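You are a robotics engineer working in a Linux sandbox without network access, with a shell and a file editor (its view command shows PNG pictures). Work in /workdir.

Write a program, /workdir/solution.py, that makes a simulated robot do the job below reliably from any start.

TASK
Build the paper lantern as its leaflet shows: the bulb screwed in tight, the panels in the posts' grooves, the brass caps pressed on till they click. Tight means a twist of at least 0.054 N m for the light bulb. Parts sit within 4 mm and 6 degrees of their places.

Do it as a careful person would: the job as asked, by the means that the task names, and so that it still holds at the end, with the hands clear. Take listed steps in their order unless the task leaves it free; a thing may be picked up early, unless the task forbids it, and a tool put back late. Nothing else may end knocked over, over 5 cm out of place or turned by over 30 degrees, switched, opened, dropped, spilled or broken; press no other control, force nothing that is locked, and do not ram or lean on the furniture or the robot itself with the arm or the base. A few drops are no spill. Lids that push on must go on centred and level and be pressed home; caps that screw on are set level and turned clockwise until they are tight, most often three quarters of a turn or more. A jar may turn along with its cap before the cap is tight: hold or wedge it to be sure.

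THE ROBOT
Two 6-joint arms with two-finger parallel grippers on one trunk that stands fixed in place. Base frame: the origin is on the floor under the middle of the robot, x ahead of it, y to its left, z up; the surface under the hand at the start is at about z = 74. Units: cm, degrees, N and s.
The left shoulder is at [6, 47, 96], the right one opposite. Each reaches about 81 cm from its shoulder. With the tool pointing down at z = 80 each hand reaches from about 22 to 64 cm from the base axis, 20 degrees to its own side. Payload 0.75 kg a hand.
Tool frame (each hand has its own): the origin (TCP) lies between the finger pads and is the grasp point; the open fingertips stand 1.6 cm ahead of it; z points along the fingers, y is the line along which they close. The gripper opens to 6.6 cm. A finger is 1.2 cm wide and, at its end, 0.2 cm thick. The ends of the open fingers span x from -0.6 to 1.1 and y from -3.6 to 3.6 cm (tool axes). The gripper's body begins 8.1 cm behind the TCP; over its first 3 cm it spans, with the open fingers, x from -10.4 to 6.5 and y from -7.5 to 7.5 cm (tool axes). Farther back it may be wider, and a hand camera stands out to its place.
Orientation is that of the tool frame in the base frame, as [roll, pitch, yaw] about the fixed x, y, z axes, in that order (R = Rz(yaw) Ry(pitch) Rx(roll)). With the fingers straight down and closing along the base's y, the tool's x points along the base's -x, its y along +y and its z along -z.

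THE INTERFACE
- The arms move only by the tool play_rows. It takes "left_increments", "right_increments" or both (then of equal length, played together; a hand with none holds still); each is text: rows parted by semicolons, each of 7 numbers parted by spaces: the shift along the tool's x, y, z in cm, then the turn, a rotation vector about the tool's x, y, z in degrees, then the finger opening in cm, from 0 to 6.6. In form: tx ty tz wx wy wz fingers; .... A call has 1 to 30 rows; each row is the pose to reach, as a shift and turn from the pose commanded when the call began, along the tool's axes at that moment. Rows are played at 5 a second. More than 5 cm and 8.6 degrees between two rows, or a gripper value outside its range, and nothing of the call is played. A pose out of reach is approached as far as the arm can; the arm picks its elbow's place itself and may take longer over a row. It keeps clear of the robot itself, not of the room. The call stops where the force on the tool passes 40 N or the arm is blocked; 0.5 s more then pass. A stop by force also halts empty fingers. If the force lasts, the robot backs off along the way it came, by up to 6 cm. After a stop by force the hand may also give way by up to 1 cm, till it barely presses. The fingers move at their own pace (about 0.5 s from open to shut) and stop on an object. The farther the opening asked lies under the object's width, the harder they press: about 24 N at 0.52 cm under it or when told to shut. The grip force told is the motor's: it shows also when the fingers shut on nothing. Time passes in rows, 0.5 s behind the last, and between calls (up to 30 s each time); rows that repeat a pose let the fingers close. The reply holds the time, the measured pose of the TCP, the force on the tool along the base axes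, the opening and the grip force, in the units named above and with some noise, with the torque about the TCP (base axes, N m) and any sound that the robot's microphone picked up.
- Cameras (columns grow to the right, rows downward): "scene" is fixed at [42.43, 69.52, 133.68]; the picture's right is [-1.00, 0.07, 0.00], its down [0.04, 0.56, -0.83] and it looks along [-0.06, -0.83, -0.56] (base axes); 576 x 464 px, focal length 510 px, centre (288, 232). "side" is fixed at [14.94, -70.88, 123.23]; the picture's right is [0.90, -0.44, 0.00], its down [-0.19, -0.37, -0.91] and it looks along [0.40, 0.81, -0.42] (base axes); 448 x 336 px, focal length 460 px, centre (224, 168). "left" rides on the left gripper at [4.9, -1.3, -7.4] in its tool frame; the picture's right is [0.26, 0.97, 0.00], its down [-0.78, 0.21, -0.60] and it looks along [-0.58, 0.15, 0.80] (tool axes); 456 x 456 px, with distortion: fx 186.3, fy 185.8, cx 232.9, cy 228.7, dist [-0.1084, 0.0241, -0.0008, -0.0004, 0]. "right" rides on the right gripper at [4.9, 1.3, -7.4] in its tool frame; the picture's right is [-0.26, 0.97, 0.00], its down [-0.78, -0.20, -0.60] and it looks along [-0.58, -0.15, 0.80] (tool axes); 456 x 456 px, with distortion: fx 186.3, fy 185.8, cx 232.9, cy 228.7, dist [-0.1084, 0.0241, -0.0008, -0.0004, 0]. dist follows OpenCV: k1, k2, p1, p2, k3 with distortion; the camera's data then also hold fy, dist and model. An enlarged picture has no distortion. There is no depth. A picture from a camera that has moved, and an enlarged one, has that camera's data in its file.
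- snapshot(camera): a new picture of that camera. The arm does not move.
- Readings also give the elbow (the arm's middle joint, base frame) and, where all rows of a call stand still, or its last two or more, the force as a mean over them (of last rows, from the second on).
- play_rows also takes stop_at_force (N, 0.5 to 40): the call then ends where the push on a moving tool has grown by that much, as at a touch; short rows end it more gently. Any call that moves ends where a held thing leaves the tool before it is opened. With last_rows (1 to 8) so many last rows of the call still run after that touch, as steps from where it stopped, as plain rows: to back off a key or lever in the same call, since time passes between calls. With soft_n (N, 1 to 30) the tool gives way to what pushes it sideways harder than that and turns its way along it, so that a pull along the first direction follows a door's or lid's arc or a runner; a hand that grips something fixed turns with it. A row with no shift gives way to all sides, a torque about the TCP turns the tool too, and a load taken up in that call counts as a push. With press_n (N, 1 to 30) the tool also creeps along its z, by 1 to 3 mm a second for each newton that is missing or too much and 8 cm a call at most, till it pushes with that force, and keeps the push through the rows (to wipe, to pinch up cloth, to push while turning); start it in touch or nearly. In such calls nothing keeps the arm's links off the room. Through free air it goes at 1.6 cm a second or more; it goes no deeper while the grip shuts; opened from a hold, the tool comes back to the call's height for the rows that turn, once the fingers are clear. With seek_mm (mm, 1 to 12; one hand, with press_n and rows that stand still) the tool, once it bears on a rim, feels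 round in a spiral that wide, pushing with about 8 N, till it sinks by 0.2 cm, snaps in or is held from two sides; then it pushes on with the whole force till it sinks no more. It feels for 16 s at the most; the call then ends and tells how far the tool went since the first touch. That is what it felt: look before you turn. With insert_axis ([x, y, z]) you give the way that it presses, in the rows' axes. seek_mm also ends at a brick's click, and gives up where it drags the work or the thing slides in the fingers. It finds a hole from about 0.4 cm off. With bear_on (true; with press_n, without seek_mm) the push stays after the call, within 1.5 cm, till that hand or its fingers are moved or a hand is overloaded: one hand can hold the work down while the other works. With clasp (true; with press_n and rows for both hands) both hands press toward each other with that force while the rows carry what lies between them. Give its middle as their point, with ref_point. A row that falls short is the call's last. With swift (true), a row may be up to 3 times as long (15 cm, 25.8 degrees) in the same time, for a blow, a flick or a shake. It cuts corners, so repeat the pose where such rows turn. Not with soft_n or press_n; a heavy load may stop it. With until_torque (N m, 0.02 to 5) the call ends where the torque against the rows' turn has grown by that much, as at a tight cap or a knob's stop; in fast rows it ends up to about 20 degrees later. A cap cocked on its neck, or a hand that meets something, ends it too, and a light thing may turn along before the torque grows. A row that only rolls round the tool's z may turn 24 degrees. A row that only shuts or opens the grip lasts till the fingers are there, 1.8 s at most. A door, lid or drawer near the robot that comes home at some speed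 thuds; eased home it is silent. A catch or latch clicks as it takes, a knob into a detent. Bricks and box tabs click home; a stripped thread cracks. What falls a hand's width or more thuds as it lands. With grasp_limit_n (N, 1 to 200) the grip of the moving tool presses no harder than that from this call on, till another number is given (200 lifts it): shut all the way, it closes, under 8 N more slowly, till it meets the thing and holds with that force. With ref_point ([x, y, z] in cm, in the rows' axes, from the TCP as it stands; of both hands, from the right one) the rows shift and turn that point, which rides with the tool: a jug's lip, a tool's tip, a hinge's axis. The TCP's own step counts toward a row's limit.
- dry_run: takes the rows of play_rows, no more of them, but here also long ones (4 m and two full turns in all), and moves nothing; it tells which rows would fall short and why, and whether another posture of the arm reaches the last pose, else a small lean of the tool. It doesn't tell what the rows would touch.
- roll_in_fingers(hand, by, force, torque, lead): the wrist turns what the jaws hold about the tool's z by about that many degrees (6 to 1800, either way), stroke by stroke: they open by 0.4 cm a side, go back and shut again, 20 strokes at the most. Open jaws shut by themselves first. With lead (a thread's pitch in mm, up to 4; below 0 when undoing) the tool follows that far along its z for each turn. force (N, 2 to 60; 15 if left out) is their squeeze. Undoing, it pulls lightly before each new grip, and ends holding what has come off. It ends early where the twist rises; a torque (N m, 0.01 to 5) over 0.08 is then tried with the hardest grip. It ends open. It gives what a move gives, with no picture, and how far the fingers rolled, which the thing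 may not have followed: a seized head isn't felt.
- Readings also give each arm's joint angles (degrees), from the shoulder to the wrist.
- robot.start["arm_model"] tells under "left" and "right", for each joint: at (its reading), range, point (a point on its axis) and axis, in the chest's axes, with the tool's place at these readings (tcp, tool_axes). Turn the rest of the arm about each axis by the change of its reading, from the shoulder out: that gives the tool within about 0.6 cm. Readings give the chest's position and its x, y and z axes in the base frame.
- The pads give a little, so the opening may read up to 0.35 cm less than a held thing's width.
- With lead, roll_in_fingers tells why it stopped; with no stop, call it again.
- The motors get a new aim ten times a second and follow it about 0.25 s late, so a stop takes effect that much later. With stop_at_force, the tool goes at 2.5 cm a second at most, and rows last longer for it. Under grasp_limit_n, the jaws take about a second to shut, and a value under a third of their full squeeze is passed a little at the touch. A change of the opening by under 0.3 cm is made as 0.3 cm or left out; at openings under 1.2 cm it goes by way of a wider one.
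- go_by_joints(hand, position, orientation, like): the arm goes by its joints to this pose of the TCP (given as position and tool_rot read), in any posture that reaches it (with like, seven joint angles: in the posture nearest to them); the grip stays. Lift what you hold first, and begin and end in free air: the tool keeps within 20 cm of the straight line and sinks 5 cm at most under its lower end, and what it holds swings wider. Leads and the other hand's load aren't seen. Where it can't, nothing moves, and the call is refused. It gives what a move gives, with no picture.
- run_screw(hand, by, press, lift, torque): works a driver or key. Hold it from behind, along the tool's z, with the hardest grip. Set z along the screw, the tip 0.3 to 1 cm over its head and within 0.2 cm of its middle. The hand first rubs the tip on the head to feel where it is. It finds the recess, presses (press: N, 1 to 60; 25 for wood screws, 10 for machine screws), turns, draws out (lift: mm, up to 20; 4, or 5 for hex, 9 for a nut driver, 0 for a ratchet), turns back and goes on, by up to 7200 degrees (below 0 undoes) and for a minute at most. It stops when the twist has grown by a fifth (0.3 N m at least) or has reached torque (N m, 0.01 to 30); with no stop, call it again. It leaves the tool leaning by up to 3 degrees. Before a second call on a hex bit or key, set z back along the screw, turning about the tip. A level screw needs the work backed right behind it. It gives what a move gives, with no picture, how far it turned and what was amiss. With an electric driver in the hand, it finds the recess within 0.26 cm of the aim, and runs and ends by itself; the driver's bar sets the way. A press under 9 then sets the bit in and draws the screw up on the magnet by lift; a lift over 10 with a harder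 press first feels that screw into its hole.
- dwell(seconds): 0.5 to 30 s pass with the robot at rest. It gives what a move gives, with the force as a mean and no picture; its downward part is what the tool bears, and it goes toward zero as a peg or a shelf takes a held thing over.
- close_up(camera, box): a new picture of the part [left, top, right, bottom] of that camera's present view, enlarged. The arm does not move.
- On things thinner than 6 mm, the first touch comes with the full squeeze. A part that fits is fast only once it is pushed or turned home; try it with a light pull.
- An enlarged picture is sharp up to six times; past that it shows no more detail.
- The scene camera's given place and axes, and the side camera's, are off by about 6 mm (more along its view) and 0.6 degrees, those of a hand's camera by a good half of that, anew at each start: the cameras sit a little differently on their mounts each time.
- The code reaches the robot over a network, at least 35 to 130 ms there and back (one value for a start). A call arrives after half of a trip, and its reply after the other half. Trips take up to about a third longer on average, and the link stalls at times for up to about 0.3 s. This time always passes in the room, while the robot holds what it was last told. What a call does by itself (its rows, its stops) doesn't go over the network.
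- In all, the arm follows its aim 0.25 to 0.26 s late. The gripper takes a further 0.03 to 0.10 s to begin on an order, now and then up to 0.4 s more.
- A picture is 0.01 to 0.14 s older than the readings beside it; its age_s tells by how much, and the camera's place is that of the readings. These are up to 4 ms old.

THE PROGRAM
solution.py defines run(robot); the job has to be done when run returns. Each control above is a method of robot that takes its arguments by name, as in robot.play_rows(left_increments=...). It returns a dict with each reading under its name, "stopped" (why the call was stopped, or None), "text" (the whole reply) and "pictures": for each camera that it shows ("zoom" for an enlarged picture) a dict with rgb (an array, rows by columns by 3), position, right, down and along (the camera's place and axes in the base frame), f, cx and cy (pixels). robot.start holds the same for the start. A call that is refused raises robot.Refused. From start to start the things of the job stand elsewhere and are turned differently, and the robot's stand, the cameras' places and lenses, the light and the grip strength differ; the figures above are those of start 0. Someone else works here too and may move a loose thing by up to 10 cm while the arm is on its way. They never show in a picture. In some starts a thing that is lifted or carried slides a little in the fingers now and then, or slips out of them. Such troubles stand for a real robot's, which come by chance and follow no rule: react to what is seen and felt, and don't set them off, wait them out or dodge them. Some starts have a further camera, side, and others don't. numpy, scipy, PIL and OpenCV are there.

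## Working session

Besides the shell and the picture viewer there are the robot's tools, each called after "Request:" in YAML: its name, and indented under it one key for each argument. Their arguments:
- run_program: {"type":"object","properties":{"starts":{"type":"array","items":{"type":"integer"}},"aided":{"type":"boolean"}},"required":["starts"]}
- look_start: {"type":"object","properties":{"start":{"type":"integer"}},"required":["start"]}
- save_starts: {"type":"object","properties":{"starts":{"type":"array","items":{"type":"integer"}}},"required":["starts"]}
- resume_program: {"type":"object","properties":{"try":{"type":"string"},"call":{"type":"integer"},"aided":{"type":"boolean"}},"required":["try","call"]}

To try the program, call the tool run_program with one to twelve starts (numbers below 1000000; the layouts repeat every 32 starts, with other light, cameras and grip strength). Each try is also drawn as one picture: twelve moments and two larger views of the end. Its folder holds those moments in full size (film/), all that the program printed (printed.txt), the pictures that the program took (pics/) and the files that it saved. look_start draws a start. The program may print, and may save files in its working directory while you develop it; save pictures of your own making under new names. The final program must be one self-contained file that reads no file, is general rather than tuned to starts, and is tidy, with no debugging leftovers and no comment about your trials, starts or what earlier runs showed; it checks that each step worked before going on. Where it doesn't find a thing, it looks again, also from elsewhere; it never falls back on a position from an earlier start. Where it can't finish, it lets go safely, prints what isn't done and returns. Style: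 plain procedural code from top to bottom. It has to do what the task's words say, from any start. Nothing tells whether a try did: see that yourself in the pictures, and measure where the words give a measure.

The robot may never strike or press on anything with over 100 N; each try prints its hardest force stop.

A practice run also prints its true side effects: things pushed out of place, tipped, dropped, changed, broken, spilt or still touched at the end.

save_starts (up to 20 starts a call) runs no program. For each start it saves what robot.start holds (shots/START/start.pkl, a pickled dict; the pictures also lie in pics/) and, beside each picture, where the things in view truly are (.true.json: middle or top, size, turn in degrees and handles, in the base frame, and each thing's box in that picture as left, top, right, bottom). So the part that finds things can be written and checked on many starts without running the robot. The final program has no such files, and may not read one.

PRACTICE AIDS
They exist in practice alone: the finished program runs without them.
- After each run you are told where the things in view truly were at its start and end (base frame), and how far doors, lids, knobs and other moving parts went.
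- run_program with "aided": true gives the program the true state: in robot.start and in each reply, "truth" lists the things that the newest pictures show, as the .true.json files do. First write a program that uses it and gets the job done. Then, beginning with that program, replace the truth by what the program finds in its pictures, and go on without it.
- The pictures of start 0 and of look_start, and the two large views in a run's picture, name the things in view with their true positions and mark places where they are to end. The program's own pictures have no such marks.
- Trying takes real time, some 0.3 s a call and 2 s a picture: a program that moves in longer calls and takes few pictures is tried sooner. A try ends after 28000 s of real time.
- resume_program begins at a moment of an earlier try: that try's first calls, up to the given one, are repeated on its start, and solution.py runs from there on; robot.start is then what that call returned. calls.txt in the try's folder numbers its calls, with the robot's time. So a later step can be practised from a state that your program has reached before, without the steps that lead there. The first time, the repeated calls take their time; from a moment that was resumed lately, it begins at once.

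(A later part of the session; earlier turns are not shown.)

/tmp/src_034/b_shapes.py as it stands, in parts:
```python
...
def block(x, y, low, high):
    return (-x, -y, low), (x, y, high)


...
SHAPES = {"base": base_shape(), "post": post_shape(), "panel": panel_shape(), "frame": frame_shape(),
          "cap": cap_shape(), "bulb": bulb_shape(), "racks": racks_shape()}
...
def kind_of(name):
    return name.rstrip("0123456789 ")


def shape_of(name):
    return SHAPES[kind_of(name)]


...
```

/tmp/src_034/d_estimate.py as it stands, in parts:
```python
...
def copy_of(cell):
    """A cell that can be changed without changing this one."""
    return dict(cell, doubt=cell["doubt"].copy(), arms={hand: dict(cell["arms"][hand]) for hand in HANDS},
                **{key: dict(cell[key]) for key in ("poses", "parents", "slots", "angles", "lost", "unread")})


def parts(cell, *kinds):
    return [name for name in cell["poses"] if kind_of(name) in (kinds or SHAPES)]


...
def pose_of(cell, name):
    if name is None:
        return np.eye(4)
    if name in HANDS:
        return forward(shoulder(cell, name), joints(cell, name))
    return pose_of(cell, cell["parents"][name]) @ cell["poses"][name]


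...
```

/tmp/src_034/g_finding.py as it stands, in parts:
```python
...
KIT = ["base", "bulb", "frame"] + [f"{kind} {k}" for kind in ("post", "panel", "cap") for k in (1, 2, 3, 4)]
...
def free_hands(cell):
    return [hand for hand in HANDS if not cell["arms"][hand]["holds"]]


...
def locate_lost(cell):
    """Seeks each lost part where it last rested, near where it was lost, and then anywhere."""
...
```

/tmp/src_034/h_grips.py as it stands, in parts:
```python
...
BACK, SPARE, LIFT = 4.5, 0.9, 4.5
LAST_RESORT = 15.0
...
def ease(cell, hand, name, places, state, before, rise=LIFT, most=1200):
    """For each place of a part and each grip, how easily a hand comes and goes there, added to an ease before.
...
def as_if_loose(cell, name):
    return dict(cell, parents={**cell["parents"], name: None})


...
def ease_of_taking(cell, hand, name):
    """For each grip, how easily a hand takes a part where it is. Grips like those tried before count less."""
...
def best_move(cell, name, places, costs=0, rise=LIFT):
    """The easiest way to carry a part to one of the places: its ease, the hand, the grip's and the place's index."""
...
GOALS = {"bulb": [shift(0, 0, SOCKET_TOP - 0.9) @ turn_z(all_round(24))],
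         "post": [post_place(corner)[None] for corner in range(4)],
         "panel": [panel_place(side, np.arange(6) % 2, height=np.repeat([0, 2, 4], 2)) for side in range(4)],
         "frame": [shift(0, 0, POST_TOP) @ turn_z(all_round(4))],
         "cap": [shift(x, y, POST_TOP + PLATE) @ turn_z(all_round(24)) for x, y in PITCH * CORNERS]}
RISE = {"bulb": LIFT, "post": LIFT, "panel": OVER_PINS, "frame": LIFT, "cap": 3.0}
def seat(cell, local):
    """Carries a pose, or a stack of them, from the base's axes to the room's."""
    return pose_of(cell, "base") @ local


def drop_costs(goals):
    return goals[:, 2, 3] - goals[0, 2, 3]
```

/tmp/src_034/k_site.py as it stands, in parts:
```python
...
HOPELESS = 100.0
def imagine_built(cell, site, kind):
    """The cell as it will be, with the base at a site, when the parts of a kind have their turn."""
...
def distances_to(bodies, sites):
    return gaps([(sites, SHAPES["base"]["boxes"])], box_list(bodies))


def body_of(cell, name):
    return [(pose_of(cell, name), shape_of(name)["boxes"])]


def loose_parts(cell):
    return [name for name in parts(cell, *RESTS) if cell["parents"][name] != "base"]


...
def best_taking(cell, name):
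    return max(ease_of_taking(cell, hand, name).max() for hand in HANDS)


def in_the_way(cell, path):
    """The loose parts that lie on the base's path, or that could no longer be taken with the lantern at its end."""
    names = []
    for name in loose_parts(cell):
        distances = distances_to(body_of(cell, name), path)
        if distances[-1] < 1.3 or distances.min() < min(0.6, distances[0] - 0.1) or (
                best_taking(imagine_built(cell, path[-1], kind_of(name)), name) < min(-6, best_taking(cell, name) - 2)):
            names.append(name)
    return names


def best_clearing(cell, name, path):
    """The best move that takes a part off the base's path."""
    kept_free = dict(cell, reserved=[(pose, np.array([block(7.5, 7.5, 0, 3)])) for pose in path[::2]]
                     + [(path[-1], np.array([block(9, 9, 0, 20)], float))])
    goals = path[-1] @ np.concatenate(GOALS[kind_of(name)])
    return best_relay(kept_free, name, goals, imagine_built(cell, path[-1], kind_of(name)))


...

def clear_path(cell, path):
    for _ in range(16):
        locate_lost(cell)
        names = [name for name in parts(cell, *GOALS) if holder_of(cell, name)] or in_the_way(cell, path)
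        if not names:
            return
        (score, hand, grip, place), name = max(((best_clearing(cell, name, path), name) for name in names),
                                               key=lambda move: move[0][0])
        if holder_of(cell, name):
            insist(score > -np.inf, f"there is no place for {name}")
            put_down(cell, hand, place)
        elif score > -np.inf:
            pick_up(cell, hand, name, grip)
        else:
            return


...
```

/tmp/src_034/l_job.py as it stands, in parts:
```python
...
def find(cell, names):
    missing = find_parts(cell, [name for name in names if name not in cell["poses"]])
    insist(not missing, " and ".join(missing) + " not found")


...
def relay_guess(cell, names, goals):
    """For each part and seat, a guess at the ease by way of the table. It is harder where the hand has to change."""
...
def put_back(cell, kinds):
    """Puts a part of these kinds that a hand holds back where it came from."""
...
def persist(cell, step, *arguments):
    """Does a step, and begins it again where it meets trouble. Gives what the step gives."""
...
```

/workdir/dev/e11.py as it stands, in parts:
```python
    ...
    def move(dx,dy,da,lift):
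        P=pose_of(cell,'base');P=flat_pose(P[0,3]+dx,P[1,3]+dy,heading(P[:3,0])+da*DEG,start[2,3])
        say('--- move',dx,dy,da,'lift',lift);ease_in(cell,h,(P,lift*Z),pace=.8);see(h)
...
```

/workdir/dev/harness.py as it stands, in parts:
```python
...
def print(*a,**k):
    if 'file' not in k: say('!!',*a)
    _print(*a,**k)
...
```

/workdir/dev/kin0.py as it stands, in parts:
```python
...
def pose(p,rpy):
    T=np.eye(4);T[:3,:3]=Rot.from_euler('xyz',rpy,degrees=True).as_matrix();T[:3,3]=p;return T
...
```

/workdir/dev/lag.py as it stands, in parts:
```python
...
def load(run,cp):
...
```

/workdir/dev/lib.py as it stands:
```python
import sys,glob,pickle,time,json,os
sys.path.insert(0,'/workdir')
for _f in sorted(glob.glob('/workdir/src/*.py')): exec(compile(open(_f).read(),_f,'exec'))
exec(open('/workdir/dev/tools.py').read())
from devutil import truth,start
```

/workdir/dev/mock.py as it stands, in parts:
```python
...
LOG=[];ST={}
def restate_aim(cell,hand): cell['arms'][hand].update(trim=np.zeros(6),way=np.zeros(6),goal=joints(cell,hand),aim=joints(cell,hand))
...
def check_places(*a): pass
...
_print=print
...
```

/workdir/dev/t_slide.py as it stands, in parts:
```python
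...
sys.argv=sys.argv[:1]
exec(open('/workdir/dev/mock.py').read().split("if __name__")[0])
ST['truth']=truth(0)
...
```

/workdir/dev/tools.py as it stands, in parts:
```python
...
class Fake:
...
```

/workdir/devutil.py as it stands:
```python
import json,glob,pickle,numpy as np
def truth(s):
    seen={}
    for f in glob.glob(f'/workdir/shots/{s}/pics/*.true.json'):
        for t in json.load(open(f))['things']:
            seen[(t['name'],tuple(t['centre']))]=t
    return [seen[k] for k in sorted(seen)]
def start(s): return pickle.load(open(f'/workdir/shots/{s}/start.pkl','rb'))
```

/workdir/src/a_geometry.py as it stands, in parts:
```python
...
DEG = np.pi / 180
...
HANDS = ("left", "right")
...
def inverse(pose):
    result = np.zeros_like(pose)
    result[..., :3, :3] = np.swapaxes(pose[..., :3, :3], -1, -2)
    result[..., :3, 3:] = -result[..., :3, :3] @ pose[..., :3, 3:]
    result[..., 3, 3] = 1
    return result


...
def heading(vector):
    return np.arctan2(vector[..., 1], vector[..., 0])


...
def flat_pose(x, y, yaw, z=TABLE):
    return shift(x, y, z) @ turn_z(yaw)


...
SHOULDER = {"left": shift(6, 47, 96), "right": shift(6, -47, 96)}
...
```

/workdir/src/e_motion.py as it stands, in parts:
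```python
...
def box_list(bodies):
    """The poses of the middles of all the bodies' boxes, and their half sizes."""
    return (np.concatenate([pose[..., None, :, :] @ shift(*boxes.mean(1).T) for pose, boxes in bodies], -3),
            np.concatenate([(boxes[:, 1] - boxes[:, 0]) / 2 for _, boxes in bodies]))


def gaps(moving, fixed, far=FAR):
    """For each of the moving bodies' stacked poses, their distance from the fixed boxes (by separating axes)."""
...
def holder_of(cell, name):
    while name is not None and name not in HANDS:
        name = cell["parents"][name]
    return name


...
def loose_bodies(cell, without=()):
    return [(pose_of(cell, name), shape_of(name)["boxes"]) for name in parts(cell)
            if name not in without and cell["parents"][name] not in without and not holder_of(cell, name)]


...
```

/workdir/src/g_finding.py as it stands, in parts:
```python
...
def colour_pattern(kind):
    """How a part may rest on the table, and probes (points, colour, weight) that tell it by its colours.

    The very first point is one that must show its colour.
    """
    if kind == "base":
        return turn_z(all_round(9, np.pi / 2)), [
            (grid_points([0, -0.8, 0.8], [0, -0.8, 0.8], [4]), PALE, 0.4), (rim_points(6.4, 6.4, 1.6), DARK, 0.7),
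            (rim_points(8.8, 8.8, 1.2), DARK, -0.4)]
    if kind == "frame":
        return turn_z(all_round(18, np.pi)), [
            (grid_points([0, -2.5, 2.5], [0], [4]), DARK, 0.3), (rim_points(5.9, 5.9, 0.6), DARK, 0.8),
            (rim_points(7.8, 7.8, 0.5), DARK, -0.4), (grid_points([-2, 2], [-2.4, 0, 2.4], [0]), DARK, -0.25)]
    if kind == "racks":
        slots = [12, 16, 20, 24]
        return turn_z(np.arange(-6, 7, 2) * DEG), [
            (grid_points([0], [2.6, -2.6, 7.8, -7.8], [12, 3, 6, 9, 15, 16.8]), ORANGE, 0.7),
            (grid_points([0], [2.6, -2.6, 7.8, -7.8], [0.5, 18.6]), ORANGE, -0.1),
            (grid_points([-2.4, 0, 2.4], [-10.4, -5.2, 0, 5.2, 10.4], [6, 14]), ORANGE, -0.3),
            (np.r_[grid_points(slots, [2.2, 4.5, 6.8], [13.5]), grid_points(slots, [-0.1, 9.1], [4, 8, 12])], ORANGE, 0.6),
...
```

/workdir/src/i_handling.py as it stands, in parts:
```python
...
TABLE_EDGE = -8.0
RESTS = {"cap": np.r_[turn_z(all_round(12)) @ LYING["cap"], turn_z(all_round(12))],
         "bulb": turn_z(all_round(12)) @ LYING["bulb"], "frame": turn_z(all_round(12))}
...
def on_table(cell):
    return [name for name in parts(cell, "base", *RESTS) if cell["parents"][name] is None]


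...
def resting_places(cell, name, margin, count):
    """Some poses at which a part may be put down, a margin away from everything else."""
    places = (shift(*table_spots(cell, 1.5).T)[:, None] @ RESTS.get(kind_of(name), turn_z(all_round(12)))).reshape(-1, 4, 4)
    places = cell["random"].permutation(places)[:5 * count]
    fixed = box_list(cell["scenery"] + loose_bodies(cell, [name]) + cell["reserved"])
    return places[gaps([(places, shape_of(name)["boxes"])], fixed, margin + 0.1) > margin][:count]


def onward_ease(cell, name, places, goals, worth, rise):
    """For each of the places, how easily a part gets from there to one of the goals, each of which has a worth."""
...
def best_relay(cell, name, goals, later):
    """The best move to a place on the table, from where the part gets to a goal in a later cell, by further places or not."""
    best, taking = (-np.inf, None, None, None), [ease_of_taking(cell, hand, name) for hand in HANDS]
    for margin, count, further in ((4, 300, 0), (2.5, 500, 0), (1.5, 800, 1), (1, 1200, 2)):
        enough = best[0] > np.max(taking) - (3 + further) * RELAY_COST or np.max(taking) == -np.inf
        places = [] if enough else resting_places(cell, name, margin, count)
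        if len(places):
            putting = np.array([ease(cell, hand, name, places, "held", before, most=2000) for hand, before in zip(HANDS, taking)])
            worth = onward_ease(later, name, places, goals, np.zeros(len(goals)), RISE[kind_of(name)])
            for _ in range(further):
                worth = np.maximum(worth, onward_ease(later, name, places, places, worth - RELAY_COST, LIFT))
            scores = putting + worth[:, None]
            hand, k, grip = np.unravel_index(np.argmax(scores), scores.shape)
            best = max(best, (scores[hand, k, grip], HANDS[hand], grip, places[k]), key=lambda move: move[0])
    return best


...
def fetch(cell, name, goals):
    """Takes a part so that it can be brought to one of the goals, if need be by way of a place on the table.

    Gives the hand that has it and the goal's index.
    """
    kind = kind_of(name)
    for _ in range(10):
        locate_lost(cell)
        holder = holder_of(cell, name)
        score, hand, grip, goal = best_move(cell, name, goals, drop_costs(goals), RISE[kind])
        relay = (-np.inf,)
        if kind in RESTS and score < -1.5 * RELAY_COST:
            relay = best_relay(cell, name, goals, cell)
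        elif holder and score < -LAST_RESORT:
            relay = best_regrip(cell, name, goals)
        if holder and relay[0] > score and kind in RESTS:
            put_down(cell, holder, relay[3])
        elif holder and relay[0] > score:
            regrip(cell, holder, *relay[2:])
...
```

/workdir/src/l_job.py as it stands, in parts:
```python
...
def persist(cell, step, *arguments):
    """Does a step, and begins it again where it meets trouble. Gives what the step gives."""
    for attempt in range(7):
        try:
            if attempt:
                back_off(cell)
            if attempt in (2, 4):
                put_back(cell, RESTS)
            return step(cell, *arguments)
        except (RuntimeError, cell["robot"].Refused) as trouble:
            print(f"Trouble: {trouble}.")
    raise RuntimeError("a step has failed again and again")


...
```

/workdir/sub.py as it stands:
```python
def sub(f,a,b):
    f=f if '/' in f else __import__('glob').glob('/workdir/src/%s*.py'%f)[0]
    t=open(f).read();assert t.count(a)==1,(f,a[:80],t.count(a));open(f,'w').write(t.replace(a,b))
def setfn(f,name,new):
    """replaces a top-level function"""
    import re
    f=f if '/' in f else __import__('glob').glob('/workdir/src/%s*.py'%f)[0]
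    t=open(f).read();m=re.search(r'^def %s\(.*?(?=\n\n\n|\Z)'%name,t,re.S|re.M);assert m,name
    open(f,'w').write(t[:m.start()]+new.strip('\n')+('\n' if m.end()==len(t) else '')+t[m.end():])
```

```bash
cd /workdir && cat > /tmp/ed24.py <<'E'
from sub import *
setfn('l_','next_pair','''def easiest_order(cell, kind, names, seats):
    """The ease of fitting all these parts, and the part and the seat to begin with.

    Posts and panels that are fitted stand in the way of the next ones, so their order is thought through.
    Where it makes no odds, the posts that are far from the arms come first.
    """
    goals = [seat(cell, GOALS[kind][k]) for k in seats]
    moves = [[best_move(cell, name, places, drop_costs(places), RISE[kind]) for places in goals] for name in names]
    eases = np.array([[max(move[0], -HOPELESS) for move in row] for row in moves])
    if kind in RESTS and len(seats) > 1:
        eases = np.maximum(eases, relay_guess(cell, names, goals))
    hopes = {}
    for order in sorted(itertools.permutations(range(len(seats))), key=lambda order: eases[range(len(names)), order].sum()):
        hopes.update(dict.fromkeys(enumerate(order), eases[range(len(names)), order].sum()))
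    best = (-np.inf,)
    for n, k in sorted(hopes, key=lambda pair: -10 * hopes[pair] - eases[pair] / 3 - (kind == "post") * np.linalg.norm(
            goals[pair[1]][0, :2, 3] - SHOULDER[moves[pair[0]][pair[1]][1]][:2, 3])):
        if kind in RESTS or len(seats) == 1:
            return hopes[n, k], names[n], seats[k]
        if hopes[n, k] > best[0] + 2:
            later = copy_of(cell)
            later["poses"][names[n]], later["parents"][names[n]] = GOALS[kind][seats[k]][0], "base"
            rest = easiest_order(later, kind, names[:n] + names[n + 1:], seats[:k] + seats[k + 1:])[0]
            best = max(best, (eases[n, k] + rest, names[n], seats[k]))
    return best


def next_pair(cell, kind):
    """Which part to fit next, and at which seat. A part that has left its place keeps its seat."""
    names = [name for name in KIT if kind_of(name) == kind and name not in cell["fitted"].values()]
    seats = [k for k in range(len(GOALS[kind])) if (kind, k) not in cell["fitted"]]
    for name in names:
        if cell["parents"][name] not in (None, "racks"):
            return name, cell["bound for"]
    _, name, cell["bound for"] = easiest_order(cell, kind, names, seats)
    return name, cell["bound for"]
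''')
E
cp -r src /tmp/src_pre24; PYTHONPATH=/workdir python3 /tmp/ed24.py; cat > /tmp/t1.py <<'E'
exec(open('/workdir/dev/lib.py').read())
import sys
for run in sys.argv[1:]:
  for f in sorted(glob.glob(f'/workdir/runs/{run}/cp_*.pkl')):
    n,l,cell=pickle.load(open(f,'rb'))
    kind={1:'post',5:'panel'}.get(len(cell['fitted']))
    if not kind or not (l.startswith('fit_next') and kind=='panel' or l.startswith('keep_site')): continue
    out=[];t=time.process_time()
    for j in range(4):
        names = [name for name in KIT if kind_of(name) == kind and name not in cell["fitted"].values()]
        seats = [k for k in range(len(GOALS[kind])) if (kind, k) not in cell["fitted"]]
        e,name,k=easiest_order(cell,kind,names,seats)
        out.append('%s->%d %.1f (%.0fs)'%(name,k,e,time.process_time()-t));cell['fitted'][kind,k]=name;cell['poses'][name]=GOALS[kind][k][0];cell['parents'][name]='base'
    print(run,out,flush=True)
E
python3 /tmp/t1.py 034_start33 034_start65 034_start42 034_start64 034_start69 034_start46
```

```text
034_start33 ['panel 1->2 -32.6 (2s)', 'panel 2->0 -32.4 (3s)', 'panel 3->3 -25.8 (4s)', 'panel 4->1 -14.6 (4s)']
034_start65 ['panel 1->2 -53.1 (3s)', 'panel 2->0 -52.7 (4s)', 'panel 4->1 -46.2 (4s)', 'panel 3->3 -28.9 (4s)']
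034_start42 ['panel 2->1 -17.7 (7s)', 'panel 4->3 -14.8 (9s)', 'panel 3->0 -10.5 (10s)', 'panel 1->2 -5.9 (11s)']
034_start64 ['panel 2->0 -9.4 (7s)', 'panel 1->1 -8.5 (10s)', 'panel 4->3 -8.3 (11s)', 'panel 3->2 -4.4 (11s)']
034_start69 ['panel 2->0 -7.4 (7s)', 'panel 3->1 -6.5 (10s)', 'panel 4->3 -6.4 (11s)', 'panel 1->2 -4.6 (11s)']
034_start46 ['panel 1->3 -18.1 (6s)', 'panel 2->0 -17.1 (8s)', 'panel 3->1 -15.2 (8s)', 'panel 4->2 -10.7 (9s)']
```

```bash
cd /workdir && ./lg 034_start69 | grep -v "note_grooves\|roll_wrist\|ease_in\|hover\|line_up\|turn_bulb\|in_grooves" | sed -n 1,200p | cut -c1-170 | grep -n "frame\|=====\|site\|slide\|Trouble\|lose\|put_down" | head -70; cat runs/034_start69/printed.txt | head -20
```

```text
2:[4 8s] ===== find 
6:[8 8s] ===== find 
8:[10 8s] ===== calibrate left
10:[32 70s] ===== calibrate right
12:[54 136s] ===== locate_racks
15:[57 139s] ===== read_grooves
16:[63 158s] ===== check_places 
17:[68 158s] ===== find 
29:[71 158s]    see 71 scene frame q0.08 n907 s1 REJECTED [0.38 0.6  0.01] [-0.   0.1  7.1]
30:[71 158s]    see 71 scene frame q0.12 n972 s6 REJECTED [-0.15 -0.2  -0.  ] [  0.   -0.  -22.2]
31:[71 158s]    see 71 scene frame q0.08 n799 s4 REJECTED [-1.1   0.32 -0.  ] [  0.   -0.  -14.4]
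32:[71 158s]   -> examine scene camera frame [ 50.57 -12.79] True [ 50.49 -13.32  74.01] yaw -176.8 tilt 0.1
71:[75 158s] COMPARE layout 5 base 0.1/-0 bulb 0.3/1 frame 0.1/0 post1 0.2/2 post2 0.2/2 post3 0.3/2 post4 0.3/1 panel1 0.2/0 panel2 0.2/0 panel3 0.2/0 panel4 0.3/0 cap1 0.2
73:[75 158s]   -> choose_site [47.58  8.62 73.98] yaw 8.9 tilt 0.1 cpu 62
74:[75 158s] ===== set_base 
77:[85 207s] put_down left [39.42 -7.98 73.94] yaw -30.0 tilt 0.0
80:[96 228s] ===== fit_next bulb
84:[104 250s] put_down right [35.64  2.74 74.76] yaw 180.0 tilt 79.0
92:[131 303s] ===== screw_bulb
94:[202 418s] ===== keep_site 
95:[202 418s] keep_site site [47.58  8.62 73.98] yaw 8.9 tilt 0.1 base [47.13  8.67 73.96] yaw 8.1 tilt 0.1
96:[202 418s] ===== fit_next post
102:[225 455s] ===== fit_next post
108:[257 504s] ===== fit_next post
114:[278 535s] ===== fit_next post
120:[299 567s] ===== fit_next panel
127:[322 618s] ===== fit_next panel
133:[349 669s] ===== fit_next panel
140:[386 744s] ===== fit_next panel
146:[411 798s] ===== fit_next frame
147:[411 798s] !! Trouble: frame is out of reach.
148:[413 803s] !! Trouble: frame is out of reach.
149:[413 803s] !! Trouble: frame is out of reach.
150:[413 803s] !! Trouble: frame is out of reach.
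151:[413 803s] !! Trouble: frame is out of reach.
152:[413 803s] !! Trouble: frame is out of reach.
153:[413 803s] !! Trouble: frame is out of reach.
155:[415 822s] !! Not done: frame, cap.
Trouble: frame is out of reach.
Trouble: frame is out of reach.
Trouble: frame is out of reach.
Trouble: frame is out of reach.
Trouble: frame is out of reach.
Trouble: frame is out of reach.
Trouble: frame is out of reach.
Stopped: a step has failed again and again.
Not done: frame, cap.
```

```bash
cd /workdir && awk '/choose_site/{p=1} p' runs/034_start69/log.txt | head -36 | cut -c1-200; grep -n " frame " runs/034_start69/log.txt | tail -12 | cut -c1-170; ls runs/034_start69/ runs/034_start69/film | head -50 | tr '\n' ' '
```

```text
[75 158s]   -> choose_site [47.58  8.62 73.98] yaw 8.9 tilt 0.1 cpu 62
[75 158s] ===== set_base 
[75 158s] pick_up left cap 1 lean 49 az -21 at [-0.84  0.    1.83] [68.45  7.23 74.85] yaw 143.7 tilt 89.0
[78 200s]    see 78 left cap 1 q0.76 n179 s15  [-0.06  0.14  0.2 ] [ 1.5  1.1 -0.3]
[85 207s]    see 85 left cap 1 q0.93 n134 s3  [-0.09  0.06  0.29] [-1.9  1.5  4.3]
[85 207s]   -> line_up None sd 0.262 mm [680.6  72.8 790.2] deg [-118.3   25.9  117.6]
[85 207s]   -> pick_up width 1.58
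[85 207s] put_down left [39.42 -7.98 73.94] yaw -30.0 tilt 0.0
[86 207s]    see 86 scene base q0.75 n739 s0  [ 0.  0. -0.] [-0.  0.  0.]
[87 207s]    see 87 scene frame q0.78 n984 s2  [ 0.07 -0.02  0.02] [ 0.1  0.  -0. ]
[88 207s]    see 88 scene cap 3 q0.65 n107 s0  [-0. -0. -0.] [-0.1  0.3  0. ]
[91 223s]    see 91 left cap 1 q0.94 n135 s0  [ 0.01 -0.    0.  ] [-0.  -0.2  0.3]
[91 223s]   -> line_up None sd 0.174 mm [394.4 -78.9 783.3] deg [  0.   -0.3 -29.8]
[92 225s]   -> hover mm [-1.3  0.4 -1.8] deg [0.2 0.1 0. ]
[93 226s]   -> ease_in mm [-0.2 -0.3  1.8] deg [-0.1  0.1  0. ] F [-0. -0. -1.] read [-4.1  8.1  7.8]
[93 226s] let_go left cap 1 [39.39 -7.99 74.12] yaw -30.0 tilt 0.1 lean -41 az -32
[96 228s]    see 96 left cap 1 q0.80 n193 s1  [ 0.   -0.09  0.15] [-0.2 -0.4  3.7]
[96 228s] CHECKPOINT set_base 0
[96 228s] ===== fit_next bulb
[96 228s] pick_up right bulb lean 42 az 34 at [-0.48  0.08  5.42] [60.53 -8.31 74.8 ] yaw 75.5 tilt 76.7
[98 241s]    see 98 right bulb q0.73 n254 s6 WIDER [-0.25  0.44  0.03] [ 2.5  3.7 -0.7]
[104 250s]    see 104 right bulb q0.55 n230 s4  [0.   0.47 0.14] [ 3.9 -0.7  3.4]
[104 250s]   -> line_up None sd 0.172 mm [596.8 -82.4 789.6] deg [-45.2  72.2  59.9]
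[104 250s]   -> pick_up width 3.70
[104 250s] put_down right [35.64  2.74 74.76] yaw 180.0 tilt 79.0
[108 266s]    see 108 right bulb q0.70 n230 s0  [ 0.    0.05 -0.02] [ 0.3 -0.   0.5]
[108 266s]   -> line_up None sd 0.161 mm [356.9  26.2 792.2] deg [ 114.5   -1.1 -138.9]
[109 268s]   -> hover mm [-0.   0.7  0.2] deg [-0.1  0.1  0.1]
[110 269s]   -> ease_in mm [-0.3  0.7 -0.6] deg [-0.1 -0.  -0. ] F [-0. -0. -1.] read [-4.4 -5.5  5.5]
[110 269s] let_go right bulb [35.71  2.66 74.78] yaw -179.9 tilt 79.0 lean 43 az 136
[113 272s]    see 113 right bulb q0.72 n261 s3  [-0.23  0.24 -0.15] [ 0.2  1.6 -0.5]
[113 272s] pick_up right bulb lean 21 az 1 at [-0.5   0.    5.24] [35.76  2.44 74.78] yaw 179.7 tilt 80.5
[116 282s]    see 116 right bulb q0.74 n219 s1 WIDER [ 0.07 -0.42  0.27] [-2.2 -1.6  1.4]
[121 289s]    see 121 right bulb q0.81 n193 s0  [-0.04 -0.03 -0.01] [ 0.1  0.2 -0.7]
[121 289s]   -> line_up None sd 0.153 mm [355.3  29.7 791.5] deg [ 113.8    1.9 -137.9]
[121 289s]   -> pick_up width 3.39
98:[71 158s]    see 71 scene frame q0.12 n972 s6 REJECTED [-0.15 -0.2  -0.  ] [  0.   -0.  -22.2]
99:[71 158s]    see 71 scene frame q0.08 n799 s4 REJECTED [-1.1   0.32 -0.  ] [  0.   -0.  -14.4]
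100:[71 158s]   -> examine scene camera frame [ 50.57 -12.79] True [ 50.49 -13.32  74.01] yaw -176.8 tilt 0.1
151:[75 158s] COMPARE layout 5 base 0.1/-0 bulb 0.3/1 frame 0.1/0 post1 0.2/2 post2 0.2/2 post3 0.3/2 post4 0.3/1 panel1 0.2/0 panel2 0.2/0 panel3 0.2/0 panel4 0.3/0 cap1
162:[87 207s]    see 87 scene frame q0.78 n984 s2  [ 0.07 -0.02  0.02] [ 0.1  0.  -0. ]
537:[411 798s] !! Trouble: frame is out of reach.
538:[413 803s] !! Trouble: frame is out of reach.
539:[413 803s] !! Trouble: frame is out of reach.
540:[413 803s] !! Trouble: frame is out of reach.
541:[413 803s] !! Trouble: frame is out of reach.
542:[413 803s] !! Trouble: frame is out of reach.
543:[413 803s] !! Trouble: frame is out of reach.
runs/034_start69/: calls.pkl calls.txt cp_0075.pkl cp_0096.pkl cp_0131.pkl cp_0202.pkl cp_0225.pkl cp_0257.pkl cp_0278.pkl cp_0299.pkl cp_0322.pkl cp_0349.pkl cp_0386.pkl cp_0411.pkl film film.png log.txt pics printed.txt solution.py views  runs/034_start69/film: 00_0s.png 01_28s.png 02_58s.png 03_88s.png 04_130s.png 05_198s.png 06_280s.png 07_351s.png 08_433s.png 09_545s.png 10_675s.png 11_822s.png 
```

```bash
cd /workdir && cat > /tmp/t2.py <<'E'
exec(open('/workdir/dev/lib.py').read())
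for f in ('0075','0411'):
    n,l,cell=pickle.load(open(f'/workdir/runs/034_start69/cp_{f}.pkl','rb'))
    if f=='0075': cell=imagine_built(cell,pose_of(cell,'base'),'frame')
    print(f,{n:pose_of(cell,n)[:3,3].round(1) for n in parts(cell,'base','frame','cap')},cell['lost'])
    print('take',[round(ease_of_taking(cell,h,'frame').max(),1) for h in HANDS])
    goals=seat(cell,GOALS['frame'][0])
    print(best_move(cell,'frame',goals,0,LIFT))
    print([ease(as_if_loose(cell,'frame'),h,'frame',goals,'held',0).max(1).round(1) for h in HANDS])
    print(best_relay(cell,'frame',goals,cell)[:3])
E
python3 /tmp/t2.py; tail -25 runs/034_start69/log.txt | cut -c1-200
```

```text
0075 {'base': array([47.6,  8.6, 74. ]), 'frame': array([ 50.5, -13.3,  74. ]), 'cap 1': array([68.4,  7.2, 74.8]), 'cap 2': array([28.8, 24.3, 74.9]), 'cap 3': array([32.5, -4.6, 74.9]), 'cap 4': array([44.3, 19.3, 74.9])} {}
take [np.float64(-inf), np.float64(-0.0)]
(np.float64(-inf), 'left', np.int64(0), np.int64(0))
[array([-0., -0., -0., -0.]), array([-inf, -inf, -inf, -inf])]
(np.float64(-5.283962605363031), 'right', np.int64(3))
0411 {'base': array([47.2,  8.9, 74. ]), 'frame': array([ 50.5, -13.4,  74. ]), 'cap 1': array([39.2, -8.1, 73.9]), 'cap 2': array([28.8, 24.3, 74.9]), 'cap 3': array([32.5, -4.6, 74.9]), 'cap 4': array([44.3, 19.2, 74.9])} {}
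take [np.float64(-inf), np.float64(-0.0)]
(np.float64(-inf), 'left', np.int64(0), np.int64(0))
[array([-0., -0., -0., -0.]), array([-inf, -inf, -inf, -inf])]
(-inf, None, None)
[405 790s]    see 405 right base q0.47 n131 s2  [0.03 0.   0.  ] [-0. -0.  0.]
[405 790s]    see 405 right post 4 q0.86 n147 s2  [ 0.   -0.04 -0.  ] [-0.2  0.   0.2]
[405 790s]    see 405 right post 3 q0.92 n182 s1  [-0.02  0.01 -0.  ] [0.  0.2 0.2]
[405 790s]    see 405 right panel 1 q0.77 n340 s18  [-0.07 -0.16 -0.12] [-0.2  0.2  0.1]
[405 790s]   -> line_up base sd 0.051 mm [  0.6 -53.8 149.6] deg [   0.2    0.1 -179.8]
[405 790s]   -> in_grooves True [[[0.61, -0.04], [10.41, -0.09]], [[-0.11, 10.35], [-0.15, 0.55]]]
[406 792s]   -> ease_in mm [-1.7  0.5 -0. ] deg [-0.   0.4  0.2] F [-0. -0. -0.] read [ 0.8 -0.8  2.9]
[407 794s]   -> ease_in mm [-1.4 -0.6  0.2] deg [-0.1  0.4  0.1] F [-0. -0. -0.] read [ 0.5 -1.8  2. ]
[408 795s]   -> ease_in mm [0.3 2.4 1.4] deg [0.2 0.3 0.1] F [-0. -0. -1.] read [ 0.  -4.3  7.4]
[408 795s] let_go left panel 1 [48.03  3.31 76.88] yaw -171.8 tilt 0.3 lean -46 az 9
[411 798s]    see 411 side base q0.64 n148 s2  [-0.02 -0.01 -0.01] [ 0. -0.  0.]
[411 798s]    see 411 side panel 1 q0.66 n353 s3  [ 0.01  0.03 -0.  ] [1.1 0.1 0.1]
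[411 798s]   -> is_seated panel 1 2 True mm [ 0.1  0.1 -0.1] deg [1.1 0.1 0.1]
[411 798s] CHECKPOINT fit_next 9
[411 798s] ===== fit_next frame
[411 798s] !! Trouble: frame is out of reach.
[413 803s] !! Trouble: frame is out of reach.
[413 803s] !! Trouble: frame is out of reach.
[413 803s] !! Trouble: frame is out of reach.
[413 803s] !! Trouble: frame is out of reach.
[413 803s] !! Trouble: frame is out of reach.
[413 803s] !! Trouble: frame is out of reach.
[413 803s] !! Stopped: a step has failed again and again.
[415 822s] !! Not done: frame, cap.
[415 822s] END real 1790s cpu 148s
```

View /workdir/runs/034_start69/film.png

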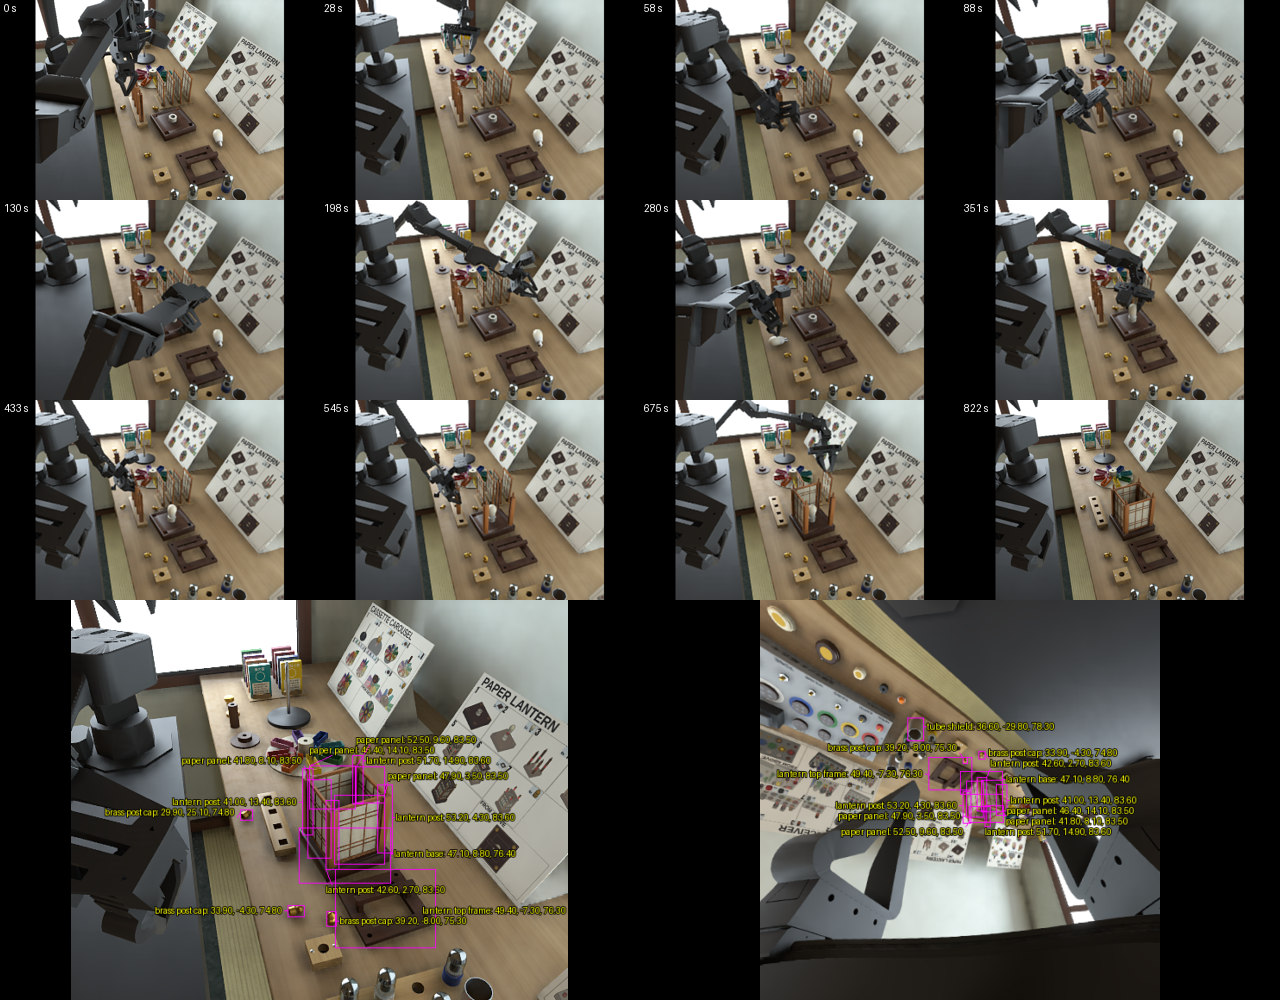

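```bash
cd /workdir && cat > /tmp/t2.py <<'E'
exec(open('/workdir/dev/lib.py').read())
n,l,cell0=pickle.load(open(f'/workdir/runs/034_start69/cp_0411.pkl','rb'))
for label in ('as is','no cap 1','no caps','moved'):
    cell=copy_of(cell0)
    if label=='no cap 1': del cell['poses']['cap 1']
    if label=='no caps':
        for c in parts(cell,'cap'): del cell['poses'][c]
    if label=='moved': cell['poses']['frame']=flat_pose(49.4,-7.3,-30*DEG)
    goals=seat(cell,GOALS['frame'][0])
    t=time.process_time()
    places=resting_places(cell,'frame',0.5,100000)
    taking=[ease_of_taking(cell,h,'frame') for h in HANDS]
    putting=np.array([ease(cell, hand, 'frame', places, "held", before, most=20000) for hand, before in zip(HANDS, taking)]).max((0,2))
    worth = onward_ease(cell, 'frame', places, goals, np.zeros(len(goals)), LIFT)
    s=putting+worth;o=np.argsort(-s)[:6]
    fixed = box_list(cell["scenery"] + loose_bodies(cell, ['frame']))
    print(label,[t.max().round(1) for t in taking],len(places),np.isfinite(putting).sum(),np.isfinite(worth).sum(),np.isfinite(s).sum(),'%.0fs'%(time.process_time()-t))
    for k in o:
        if np.isfinite(s[k]): print('   ',places[k][:2,3].round(1),round(heading(places[k][:3,0])/DEG),putting[k].round(1),worth[k].round(1),gaps([(places[k][None], shape_of('frame')["boxes"])], fixed).round(1))
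print(pose_of(cell,'racks')[:3,3]);print(SHAPES['frame']['boxes']);print(SHAPES['racks']['boxes'])
E
python3 /tmp/t2.py
```

```text
as is [np.float64(-inf), np.float64(-0.0)] 604 350 2 2 1s
    [ 48.5 -10.9] 150 -0.0 -28.4 [1.]
    [ 48.5 -10.9] -30 -0.2 -28.4 [1.]
no cap 1 [np.float64(-inf), np.float64(-0.0)] 692 438 32 32 2s
    [32.  -1.8] -90 -0.0 -3.5 [0.6]
    [32.  -1.8] 90 -0.1 -3.5 [0.6]
    [32.  -3.3] 120 -0.2 -3.7 [0.9]
    [32.  -3.3] -60 -0.3 -3.7 [0.9]
    [32.  -3.3] 180 -0.4 -4.0 [1.]
    [32.  -1.8] 180 -0.5 -4.0 [0.6]
no caps [np.float64(-inf), np.float64(-0.0)] 780 526 116 116 2s
    [32.  -3.3] 180 -0.0 -3.5 [1.7]
    [32.  -0.3] -90 -0.0 -3.5 [1.8]
    [30.5 -3.3] 0 -0.0 -3.5 [1.7]
    [32.   2.7] -90 -0.0 -3.5 [0.7]
    [30.5  2.7] -90 -0.0 -3.5 [0.7]
    [32.  -0.3] -60 -0.0 -3.5 [1.2]
moved [np.float64(-inf), np.float64(-0.4)] 604 234 2 2 1s
    [ 48.5 -10.9] -30 -0.4 -28.4 [1.]
    [ 48.5 -10.9] 150 -0.5 -28.4 [1.]
[35.58 20.65 74.02]
[[[-5.74 -0.61  3.22]
  [ 5.74  0.61  4.63]]

 [[ 4.12 -6.7   0.  ]
  [ 6.7   6.7   1.  ]]

 [[-6.7   4.12  0.  ]
  [ 6.7   6.7   1.  ]]

 [[ 4.27 -0.5   1.  ]
  [ 5.47  0.5   3.22]]

 [[-6.7  -6.7   0.  ]
  [-4.12  6.7   1.  ]]

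 [[-6.7  -6.7   0.  ]
  [ 6.7  -4.12  1.  ]]

 [[-5.47 -0.5   1.  ]
  [-4.27  0.5   3.22]]]
[[[ -2.05 -10.6    0.  ]
  [  2.05  10.6    2.2 ]]

 [[  9.9   -1.     0.  ]
  [ 26.1   10.     0.4 ]]

 [[ 10.8    0.5    0.4 ]
  [ 25.2    8.5    2.5 ]]]
```

```bash
cd /workdir && cat > /tmp/t3.py <<'E'
import glob,re,pickle
for d in sorted(glob.glob('runs/03[0-4]_start*')+glob.glob('runs/02[6-9]_start*')):
    try: L=open(d+'/log.txt').read().splitlines();C={n:(k,kw,r) for n,k,kw,r in pickle.load(open(d+'/calls.pkl','rb'))}
    except Exception as e: continue
    for i,l in enumerate(L):
        if 'no longer in the hand' in l and 'Trouble' in l:
            j=max(j for j in range(i) if 'reply' in L[j]);n=int(re.match(r'\[(\d+)',L[j]).group(1));h='left' if 'left hand' in L[j] else 'right'
            pk=[x for x in L[:i] if '] pick_up' in x][-1]
            nxt=[x for x in L[i:i+400] if 'examine' in x and 'True' in x or 'is_at' in x and 'True' in x][:1]
            row=re.search(r'row (\d+)',L[j])
            print(d[5:],l.split('Trouble:')[1][:12],'t',L[j].split()[1],'picked',pk.split()[1],pk[pk.rfind('['):pk.rfind(']')+1],'at',C[n][2][h+'_position'] if n in C else '', 'row',row and row.group(1),'->',nxt[0][nxt[0].find('True'):][:32] if nxt else None)
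E
python3 /tmp/t3.py
```

```text
029_start1  bulb is no  t 318s] picked 262s] [ 32.54 -33.55  74.83] at [39.83, -36.67, 81.94] row 17 -> True [ 36.39 -19.68  74.81] yaw 
031_start39  cap 1 is no t 1228s] picked 1215s] [ 55.23 -32.69  74.85] at [54.0, -30.42, 79.68] row 6 -> True
032_start33  bulb is no  t 215s] picked 201s] [ 32.86 -33.28  74.81] at [32.42, -33.6, 75.67] row 1 -> True
032_start33  cap 4 is no t 1196s] picked 1169s] [40.89 -6.09 74.86] at [43.79, -5.47, 87.31] row 9 -> True [38.97 -5.52 74.85] yaw -58
032_start39  frame is no t 820s] picked 802s] [ 52.49 -18.81  74.  ] at [53.16, -18.31, 83.12] row 7 -> True
034_start67  cap 4 is no t 1016s] picked 989s] [ 43.35 -18.25  74.85] at [34.18, -21.73, 84.26] row 10 -> True [ 34.75 -27.28  74.86] yaw 
034_start67  cap 4 is no t 1184s] picked 1164s] [ 34.87 -27.32  74.85] at [34.22, -25.77, 80.14] row 6 -> True [ 38.33 -26.62  74.85] yaw 
034_start68  cap 2 is no t 1130s] picked 1109s] [ 32.56 -10.26  74.88] at [32.6, -8.87, 94.9] row 12 -> None
034_start70  cap 2 is no t 1134s] picked 1119s] [ 49.95 -17.53  74.94] at [48.28, -17.53, 80.24] row 7 -> True
```

```bash
cd /workdir && cat > /tmp/ed25.py <<'E'
from sub import *
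setfn('k_','in_the_way','''def in_the_way(cell, path, spare=()):
    """The loose parts that lie on the base's path, or that could no longer be taken with the lantern at its end.

    So do the caps within the spare bodies, which are places kept for the frame.
    """
    names = []
    for name in loose_parts(cell):
        distances, later = distances_to(body_of(cell, name), path), imagine_built(cell, path[-1], kind_of(name))
        on_path = distances[-1] < 1.3 or distances.min() < min(0.6, distances[0] - 0.1)
        on_spare = kind_of(name) == "cap" and any(
            gaps([(pose[None], boxes)], box_list(body_of(cell, name)))[0] < 0 for pose, boxes in spare)
        if on_path or on_spare or best_taking(later, name) < min(-6, best_taking(cell, name) - 2):
            names.append(name)
    return names
''')
setfn('k_','best_clearing','''def best_clearing(cell, name, path, spare=()):
    """The best move that takes a part off the base's path."""
    kept_free = [(pose, np.array([block(7.5, 7.5, 0, 3)])) for pose in path[::2]]
    kept_free += [(path[-1], np.array([block(9, 9, 0, 20)], float)), *spare]
    goals = path[-1] @ np.concatenate(GOALS[kind_of(name)])
    return best_relay(dict(cell, reserved=kept_free), name, goals, imagine_built(cell, path[-1], kind_of(name)))
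''')
sub('k_','''def clear_path(cell, path):''','''def clear_path(cell, path, spare=()):''')
sub('k_','''or in_the_way(cell, path)
        if not names:''','''or in_the_way(cell, path, spare)
        if not names:''')
sub('k_','''max(((best_clearing(cell, name, path), name) for name in names),''','''max(((best_clearing(cell, name, path, spare), name) for name in names),''')
open('/workdir/src/k_site.py','a').write('''

def make_way(cell):
    """Where the frame has to change hands and caps lie on the only places for that, moves these away."""
    check_places(cell, on_table(cell))
    goals, bare, spare = seat(cell, GOALS["frame"][0]), copy_of(cell), []
    for cap in parts(cell, "cap"):
        del bare["poses"][cap]
    if max(best_move(cell, "frame", goals)[0], best_relay(cell, "frame", goals, cell)[0]) < -LAST_RESORT:
        place = best_relay(bare, "frame", goals, bare)[3]
        spare = [] if place is None else [(place, np.array([block(8.5, 8.5, 0, 3)]))]
    if spare or len(free_hands(cell)) < 2:
        clear_path(cell, pose_of(cell, "base")[None], spare)
''')
sub('l_','''        if kind == "frame":
            cell["snaps"] = 0
''','''        if kind == "panel":
            persist(cell, make_way)
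        if kind == "frame":
            cell["snaps"] = 0
''')
sub('l_','''            if attempt in (2, 4):
                put_back(cell, RESTS)
''','''            if attempt in (2, 4):
                put_back(cell, RESTS)
            if attempt in (3, 5):
                check_places(cell, on_table(cell))
''')
sub('i_','''            scores = putting + worth[:, None]
''','''            near_edge = np.maximum(TABLE_EDGE + 11 - (inverse(pose_of(cell, "racks")) @ places)[:, 0, 3], 0)
            scores = putting + (worth - near_edge / 4)[:, None]
''')
E
PYTHONPATH=/workdir python3 /tmp/ed25.py; cat mockall mockshow; cat dev/mock.py | cut -c1-250 | head -80
```

```text
#!/bin/bash
# mockall a b c ... : runs the mock on two cores
cd /workdir; printf '%s\n' "$@" | V=1 OMP_NUM_THREADS=1 xargs -P2 -n1 python3 dev/mock.py 2>&1 | sed -E 's/(!! Trouble: [^.]*\. )\1+/\1x /g' | sort -n
#!/bin/bash
sed -E 's/[LR]:(post|panel|cap|frame|bulb) ?[0-9]?\([-0-9,]*\)>\([-0-9,]*\) //g' "$@" | cut -c1-${W:-480} | head -20
# kinematic mock: ideal joints and perception; tests the planning of the whole job
exec(open('/workdir/dev/lib.py').read())
V=os.environ.get('V')
def lean_of(T): return round(np.arccos(min(1,-T[2,2]))/DEG*(1 if T[2,0]<=0 else -1)),round(heading(T[:3,2])/DEG)
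LOG=[];ST={}
def restate_aim(cell,hand): cell['arms'][hand].update(trim=np.zeros(6),way=np.zeros(6),goal=joints(cell,hand),aim=joints(cell,hand))
def follow(cell,hand,way,pace=3,hold=0,opening=None,**k):
    arm=cell['arms'][hand];way=finely(way,.7)
    if opening is not None: arm['width']=arm['opening']=opening
    lim=np.minimum(way-(JOINT_RANGE[0]-DEG*np.array([10,10,8,10,8,8])),JOINT_RANGE[1]+DEG*np.array([10,3,5,10,5,8])-way)
    if lim.min()<0: LOG.append('LIMIT j%d %.0f'%(np.argmin(lim.min(0))+1,lim.min()/DEG))
    b=arm_bodies(hand,link_poses(shoulder(cell,hand),way),arm['width'])
    g=gaps(b[:-2],room(cell,more=arm_at(cell,OTHER[hand],joints(cell,OTHER[hand])))).min()
    if g<.3: LOG.append('CLOSE %.1f in %s'%(g,sys._getframe(3).f_code.co_name))
    ST['len']=ST.get('len',0)+np.linalg.norm(np.diff(way,axis=0)*JOINT_REACH,axis=1).sum()
    arm['read']=way[-1];arm['goal']=arm['aim']=way[-1];return {'stopped':None}
def give(*a): return np.zeros(6)
def play(cell,hand,aims,opening=None,**k):
    arm=cell['arms'][hand]
    if opening is not None: arm['opening']=opening;arm['width']=opening or (3.3 if sys._getframe(2).f_code.co_name=='screw_bulb' else arm['width']-1.3 if arm['width']>2 else .4)
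    return {hand+'_ft_torque':[0,0,.2],'stopped':None}
def sharpen(cell,name,against,points,tol,names,*a,**k): return dict.fromkeys(names,.8)
def point_doubt(*a): return 0
def check_places(*a): pass
def survey(cell): put_truth(cell,ST['truth'])
_pu=take_hold
def take_hold(cell,hand,name,g):
    LOG.append('%s:%s%s%s'%(hand[0].upper(),name,lean_of(pose_of(cell,name)@GRIPS[kind_of(name)]['taken'][g]),'*'*int(ease_of_taking(cell,hand,name)[g]<-15)));_pu(cell,hand,name,g)
_lg=let_go
def let_go(cell,hand,pose,c,parent=None):
    LOG[-1]+='>%s%s'%('' if parent else '[%.0f,%.0f]'%tuple(pose[:2,3]),lean_of(pose_of(cell,hand)));_lg(cell,hand,pose,c,parent)
_push=push
def push(cell,hand,s,*a,**k):
    cell['snaps']+=s[-1][1][2]<-7;return _push(cell,hand,s,*a,**k)
def cap_gap(*a): return 0
def turn_bulb(cell,hand,stroke):
    cell['poses']['bulb']=shift(0,0,BULB_TIGHT);cell['arms'][hand]['width']=5.4
    if os.environ.get('TURN'):
        T=cell['poses']['base'];cell['poses']['base']=shift(-.5,-1.5,0)@T@turn_z(-25*DEG)
    return True
_is=is_seated
def is_seated(cell,name,k): return True
_cs=choose_site
def choose_site(cell):
    t=time.time();s=_cs(cell);LOG.append('SITE (%.1f,%.1f|%.0f) %.1f t%.0f'%(*s[:2,3],heading(s[:3,0])/DEG,sum(site_eases(cell,s,[])),time.time()-t));return s
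_fs=screw_bulb
def screw_bulb(cell):
    over=shift(*apply(pose_of(cell,'bulb'),(0,0,5.7)));LOG.append('stroke %d'%(max(free_stroke(cell,h,over)[0] for h in HANDS)/DEG));_fs(cell)
_print=print
def print(*a): LOG.append('!! '+' '.join(map(str,a)))
if __name__=='__main__':
  for s in map(int,sys.argv[1:]):
    LOG.clear();ST.clear();ST['truth']=truth(s);t=time.time()
    try: run(Fake(start(s)))
    except Exception:
        import traceback;LOG.append('CRASH '+' / '.join(traceback.format_exc().splitlines()[-4:])[-300:])
    _print(s,'t%.0f len%.0f'%(time.time()-t,ST['len']),' '.join(l.replace(', ',',') for l in LOG if V or l[1]!=':' or '[' in l),flush=True)
```

```bash
cd /workdir && cat > /tmp/ed26.py <<'E'
from sub import *
sub('l_','''        if kind == "panel":
            persist(cell, make_way)
''','')
sub('l_','''    locate_lost(cell)
    name, k = next_pair(cell, kind)''','''    locate_lost(cell)
    if kind == "frame" and not holder_of(cell, kind):
        make_way(cell)
    name, k = next_pair(cell, kind)''')
E
PYTHONPATH=/workdir python3 /tmp/ed26.py; cat > dev/t_cont.py <<'E'
# continue a checkpoint in the mock: t_cont.py cp.pkl [python to change the cell]
import sys
src=open('/workdir/dev/mock.py').read().split("if __name__")[0];exec(src)
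n,l,cell=pickle.load(open(sys.argv[1],'rb'));cell['robot']=Fake(None)
for h in HANDS: restate_aim(cell,h)
if len(sys.argv)>2: exec(sys.argv[2])
t=time.time()
try:
    for kind,seats in GOALS.items():
        for k in range(len(seats)-sum(a==kind for a,_ in cell['fitted'])):
            persist(cell,fit_next,kind)
except RuntimeError as e: LOG.append(str(e))
_print('t%.0f'%(time.time()-t),' '.join(l.replace(', ',',') for l in LOG))
E
python3 dev/t_cont.py runs/034_start69/cp_0411.pkl & python3 dev/t_cont.py runs/034_start69/cp_0411.pkl "cell['poses']['frame']=flat_pose(49.4,-7.3,-30*DEG)"; wait
```

```text
t37 R:cap 1(-30,-27)>[62,-14](-31,-1) R:cap 3(-10,-176)>[42,-18](-10,-119) R:frame(10,-30)>[32,-2](10,121) L:frame(20,-60)>(20,-86) R:cap 1(30,30) !! Trouble: cap 1 does not go onto its pin. !! Trouble: cap 1 does not go onto its pin.>[62,-14](30,30) R:cap 1(30,30) !! Trouble: cap 1 does not go onto its pin. !! Trouble: cap 1 does not go onto its pin.>[62,-14](30,30) R:cap 1(30,30) !! Trouble: cap 1 does not go onto its pin. !! Trouble: cap 1 does not go onto its pin. !! Trouble: cap 1 does not go onto its pin. a step has failed again and again
t48 R:cap 1(20,93)>[31,-17](20,-149) R:cap 3(20,-161)>[40,-20](21,-60) R:frame(10,2)>[32,-2](10,121) L:frame(20,-60)>(20,-86) R:cap 1(-30,-75) !! Trouble: cap 1 does not go onto its pin. !! Trouble: cap 1 does not go onto its pin.>[31,-17](-31,-75) R:cap 1(-30,-75) !! Trouble: cap 1 does not go onto its pin. !! Trouble: cap 1 does not go onto its pin.>[31,-17](-31,-75) R:cap 1(-30,-75) !! Trouble: cap 1 does not go onto its pin. !! Trouble: cap 1 does not go onto its pin. !! Trouble: cap 1 does not go onto its pin. a step has failed again and again
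```

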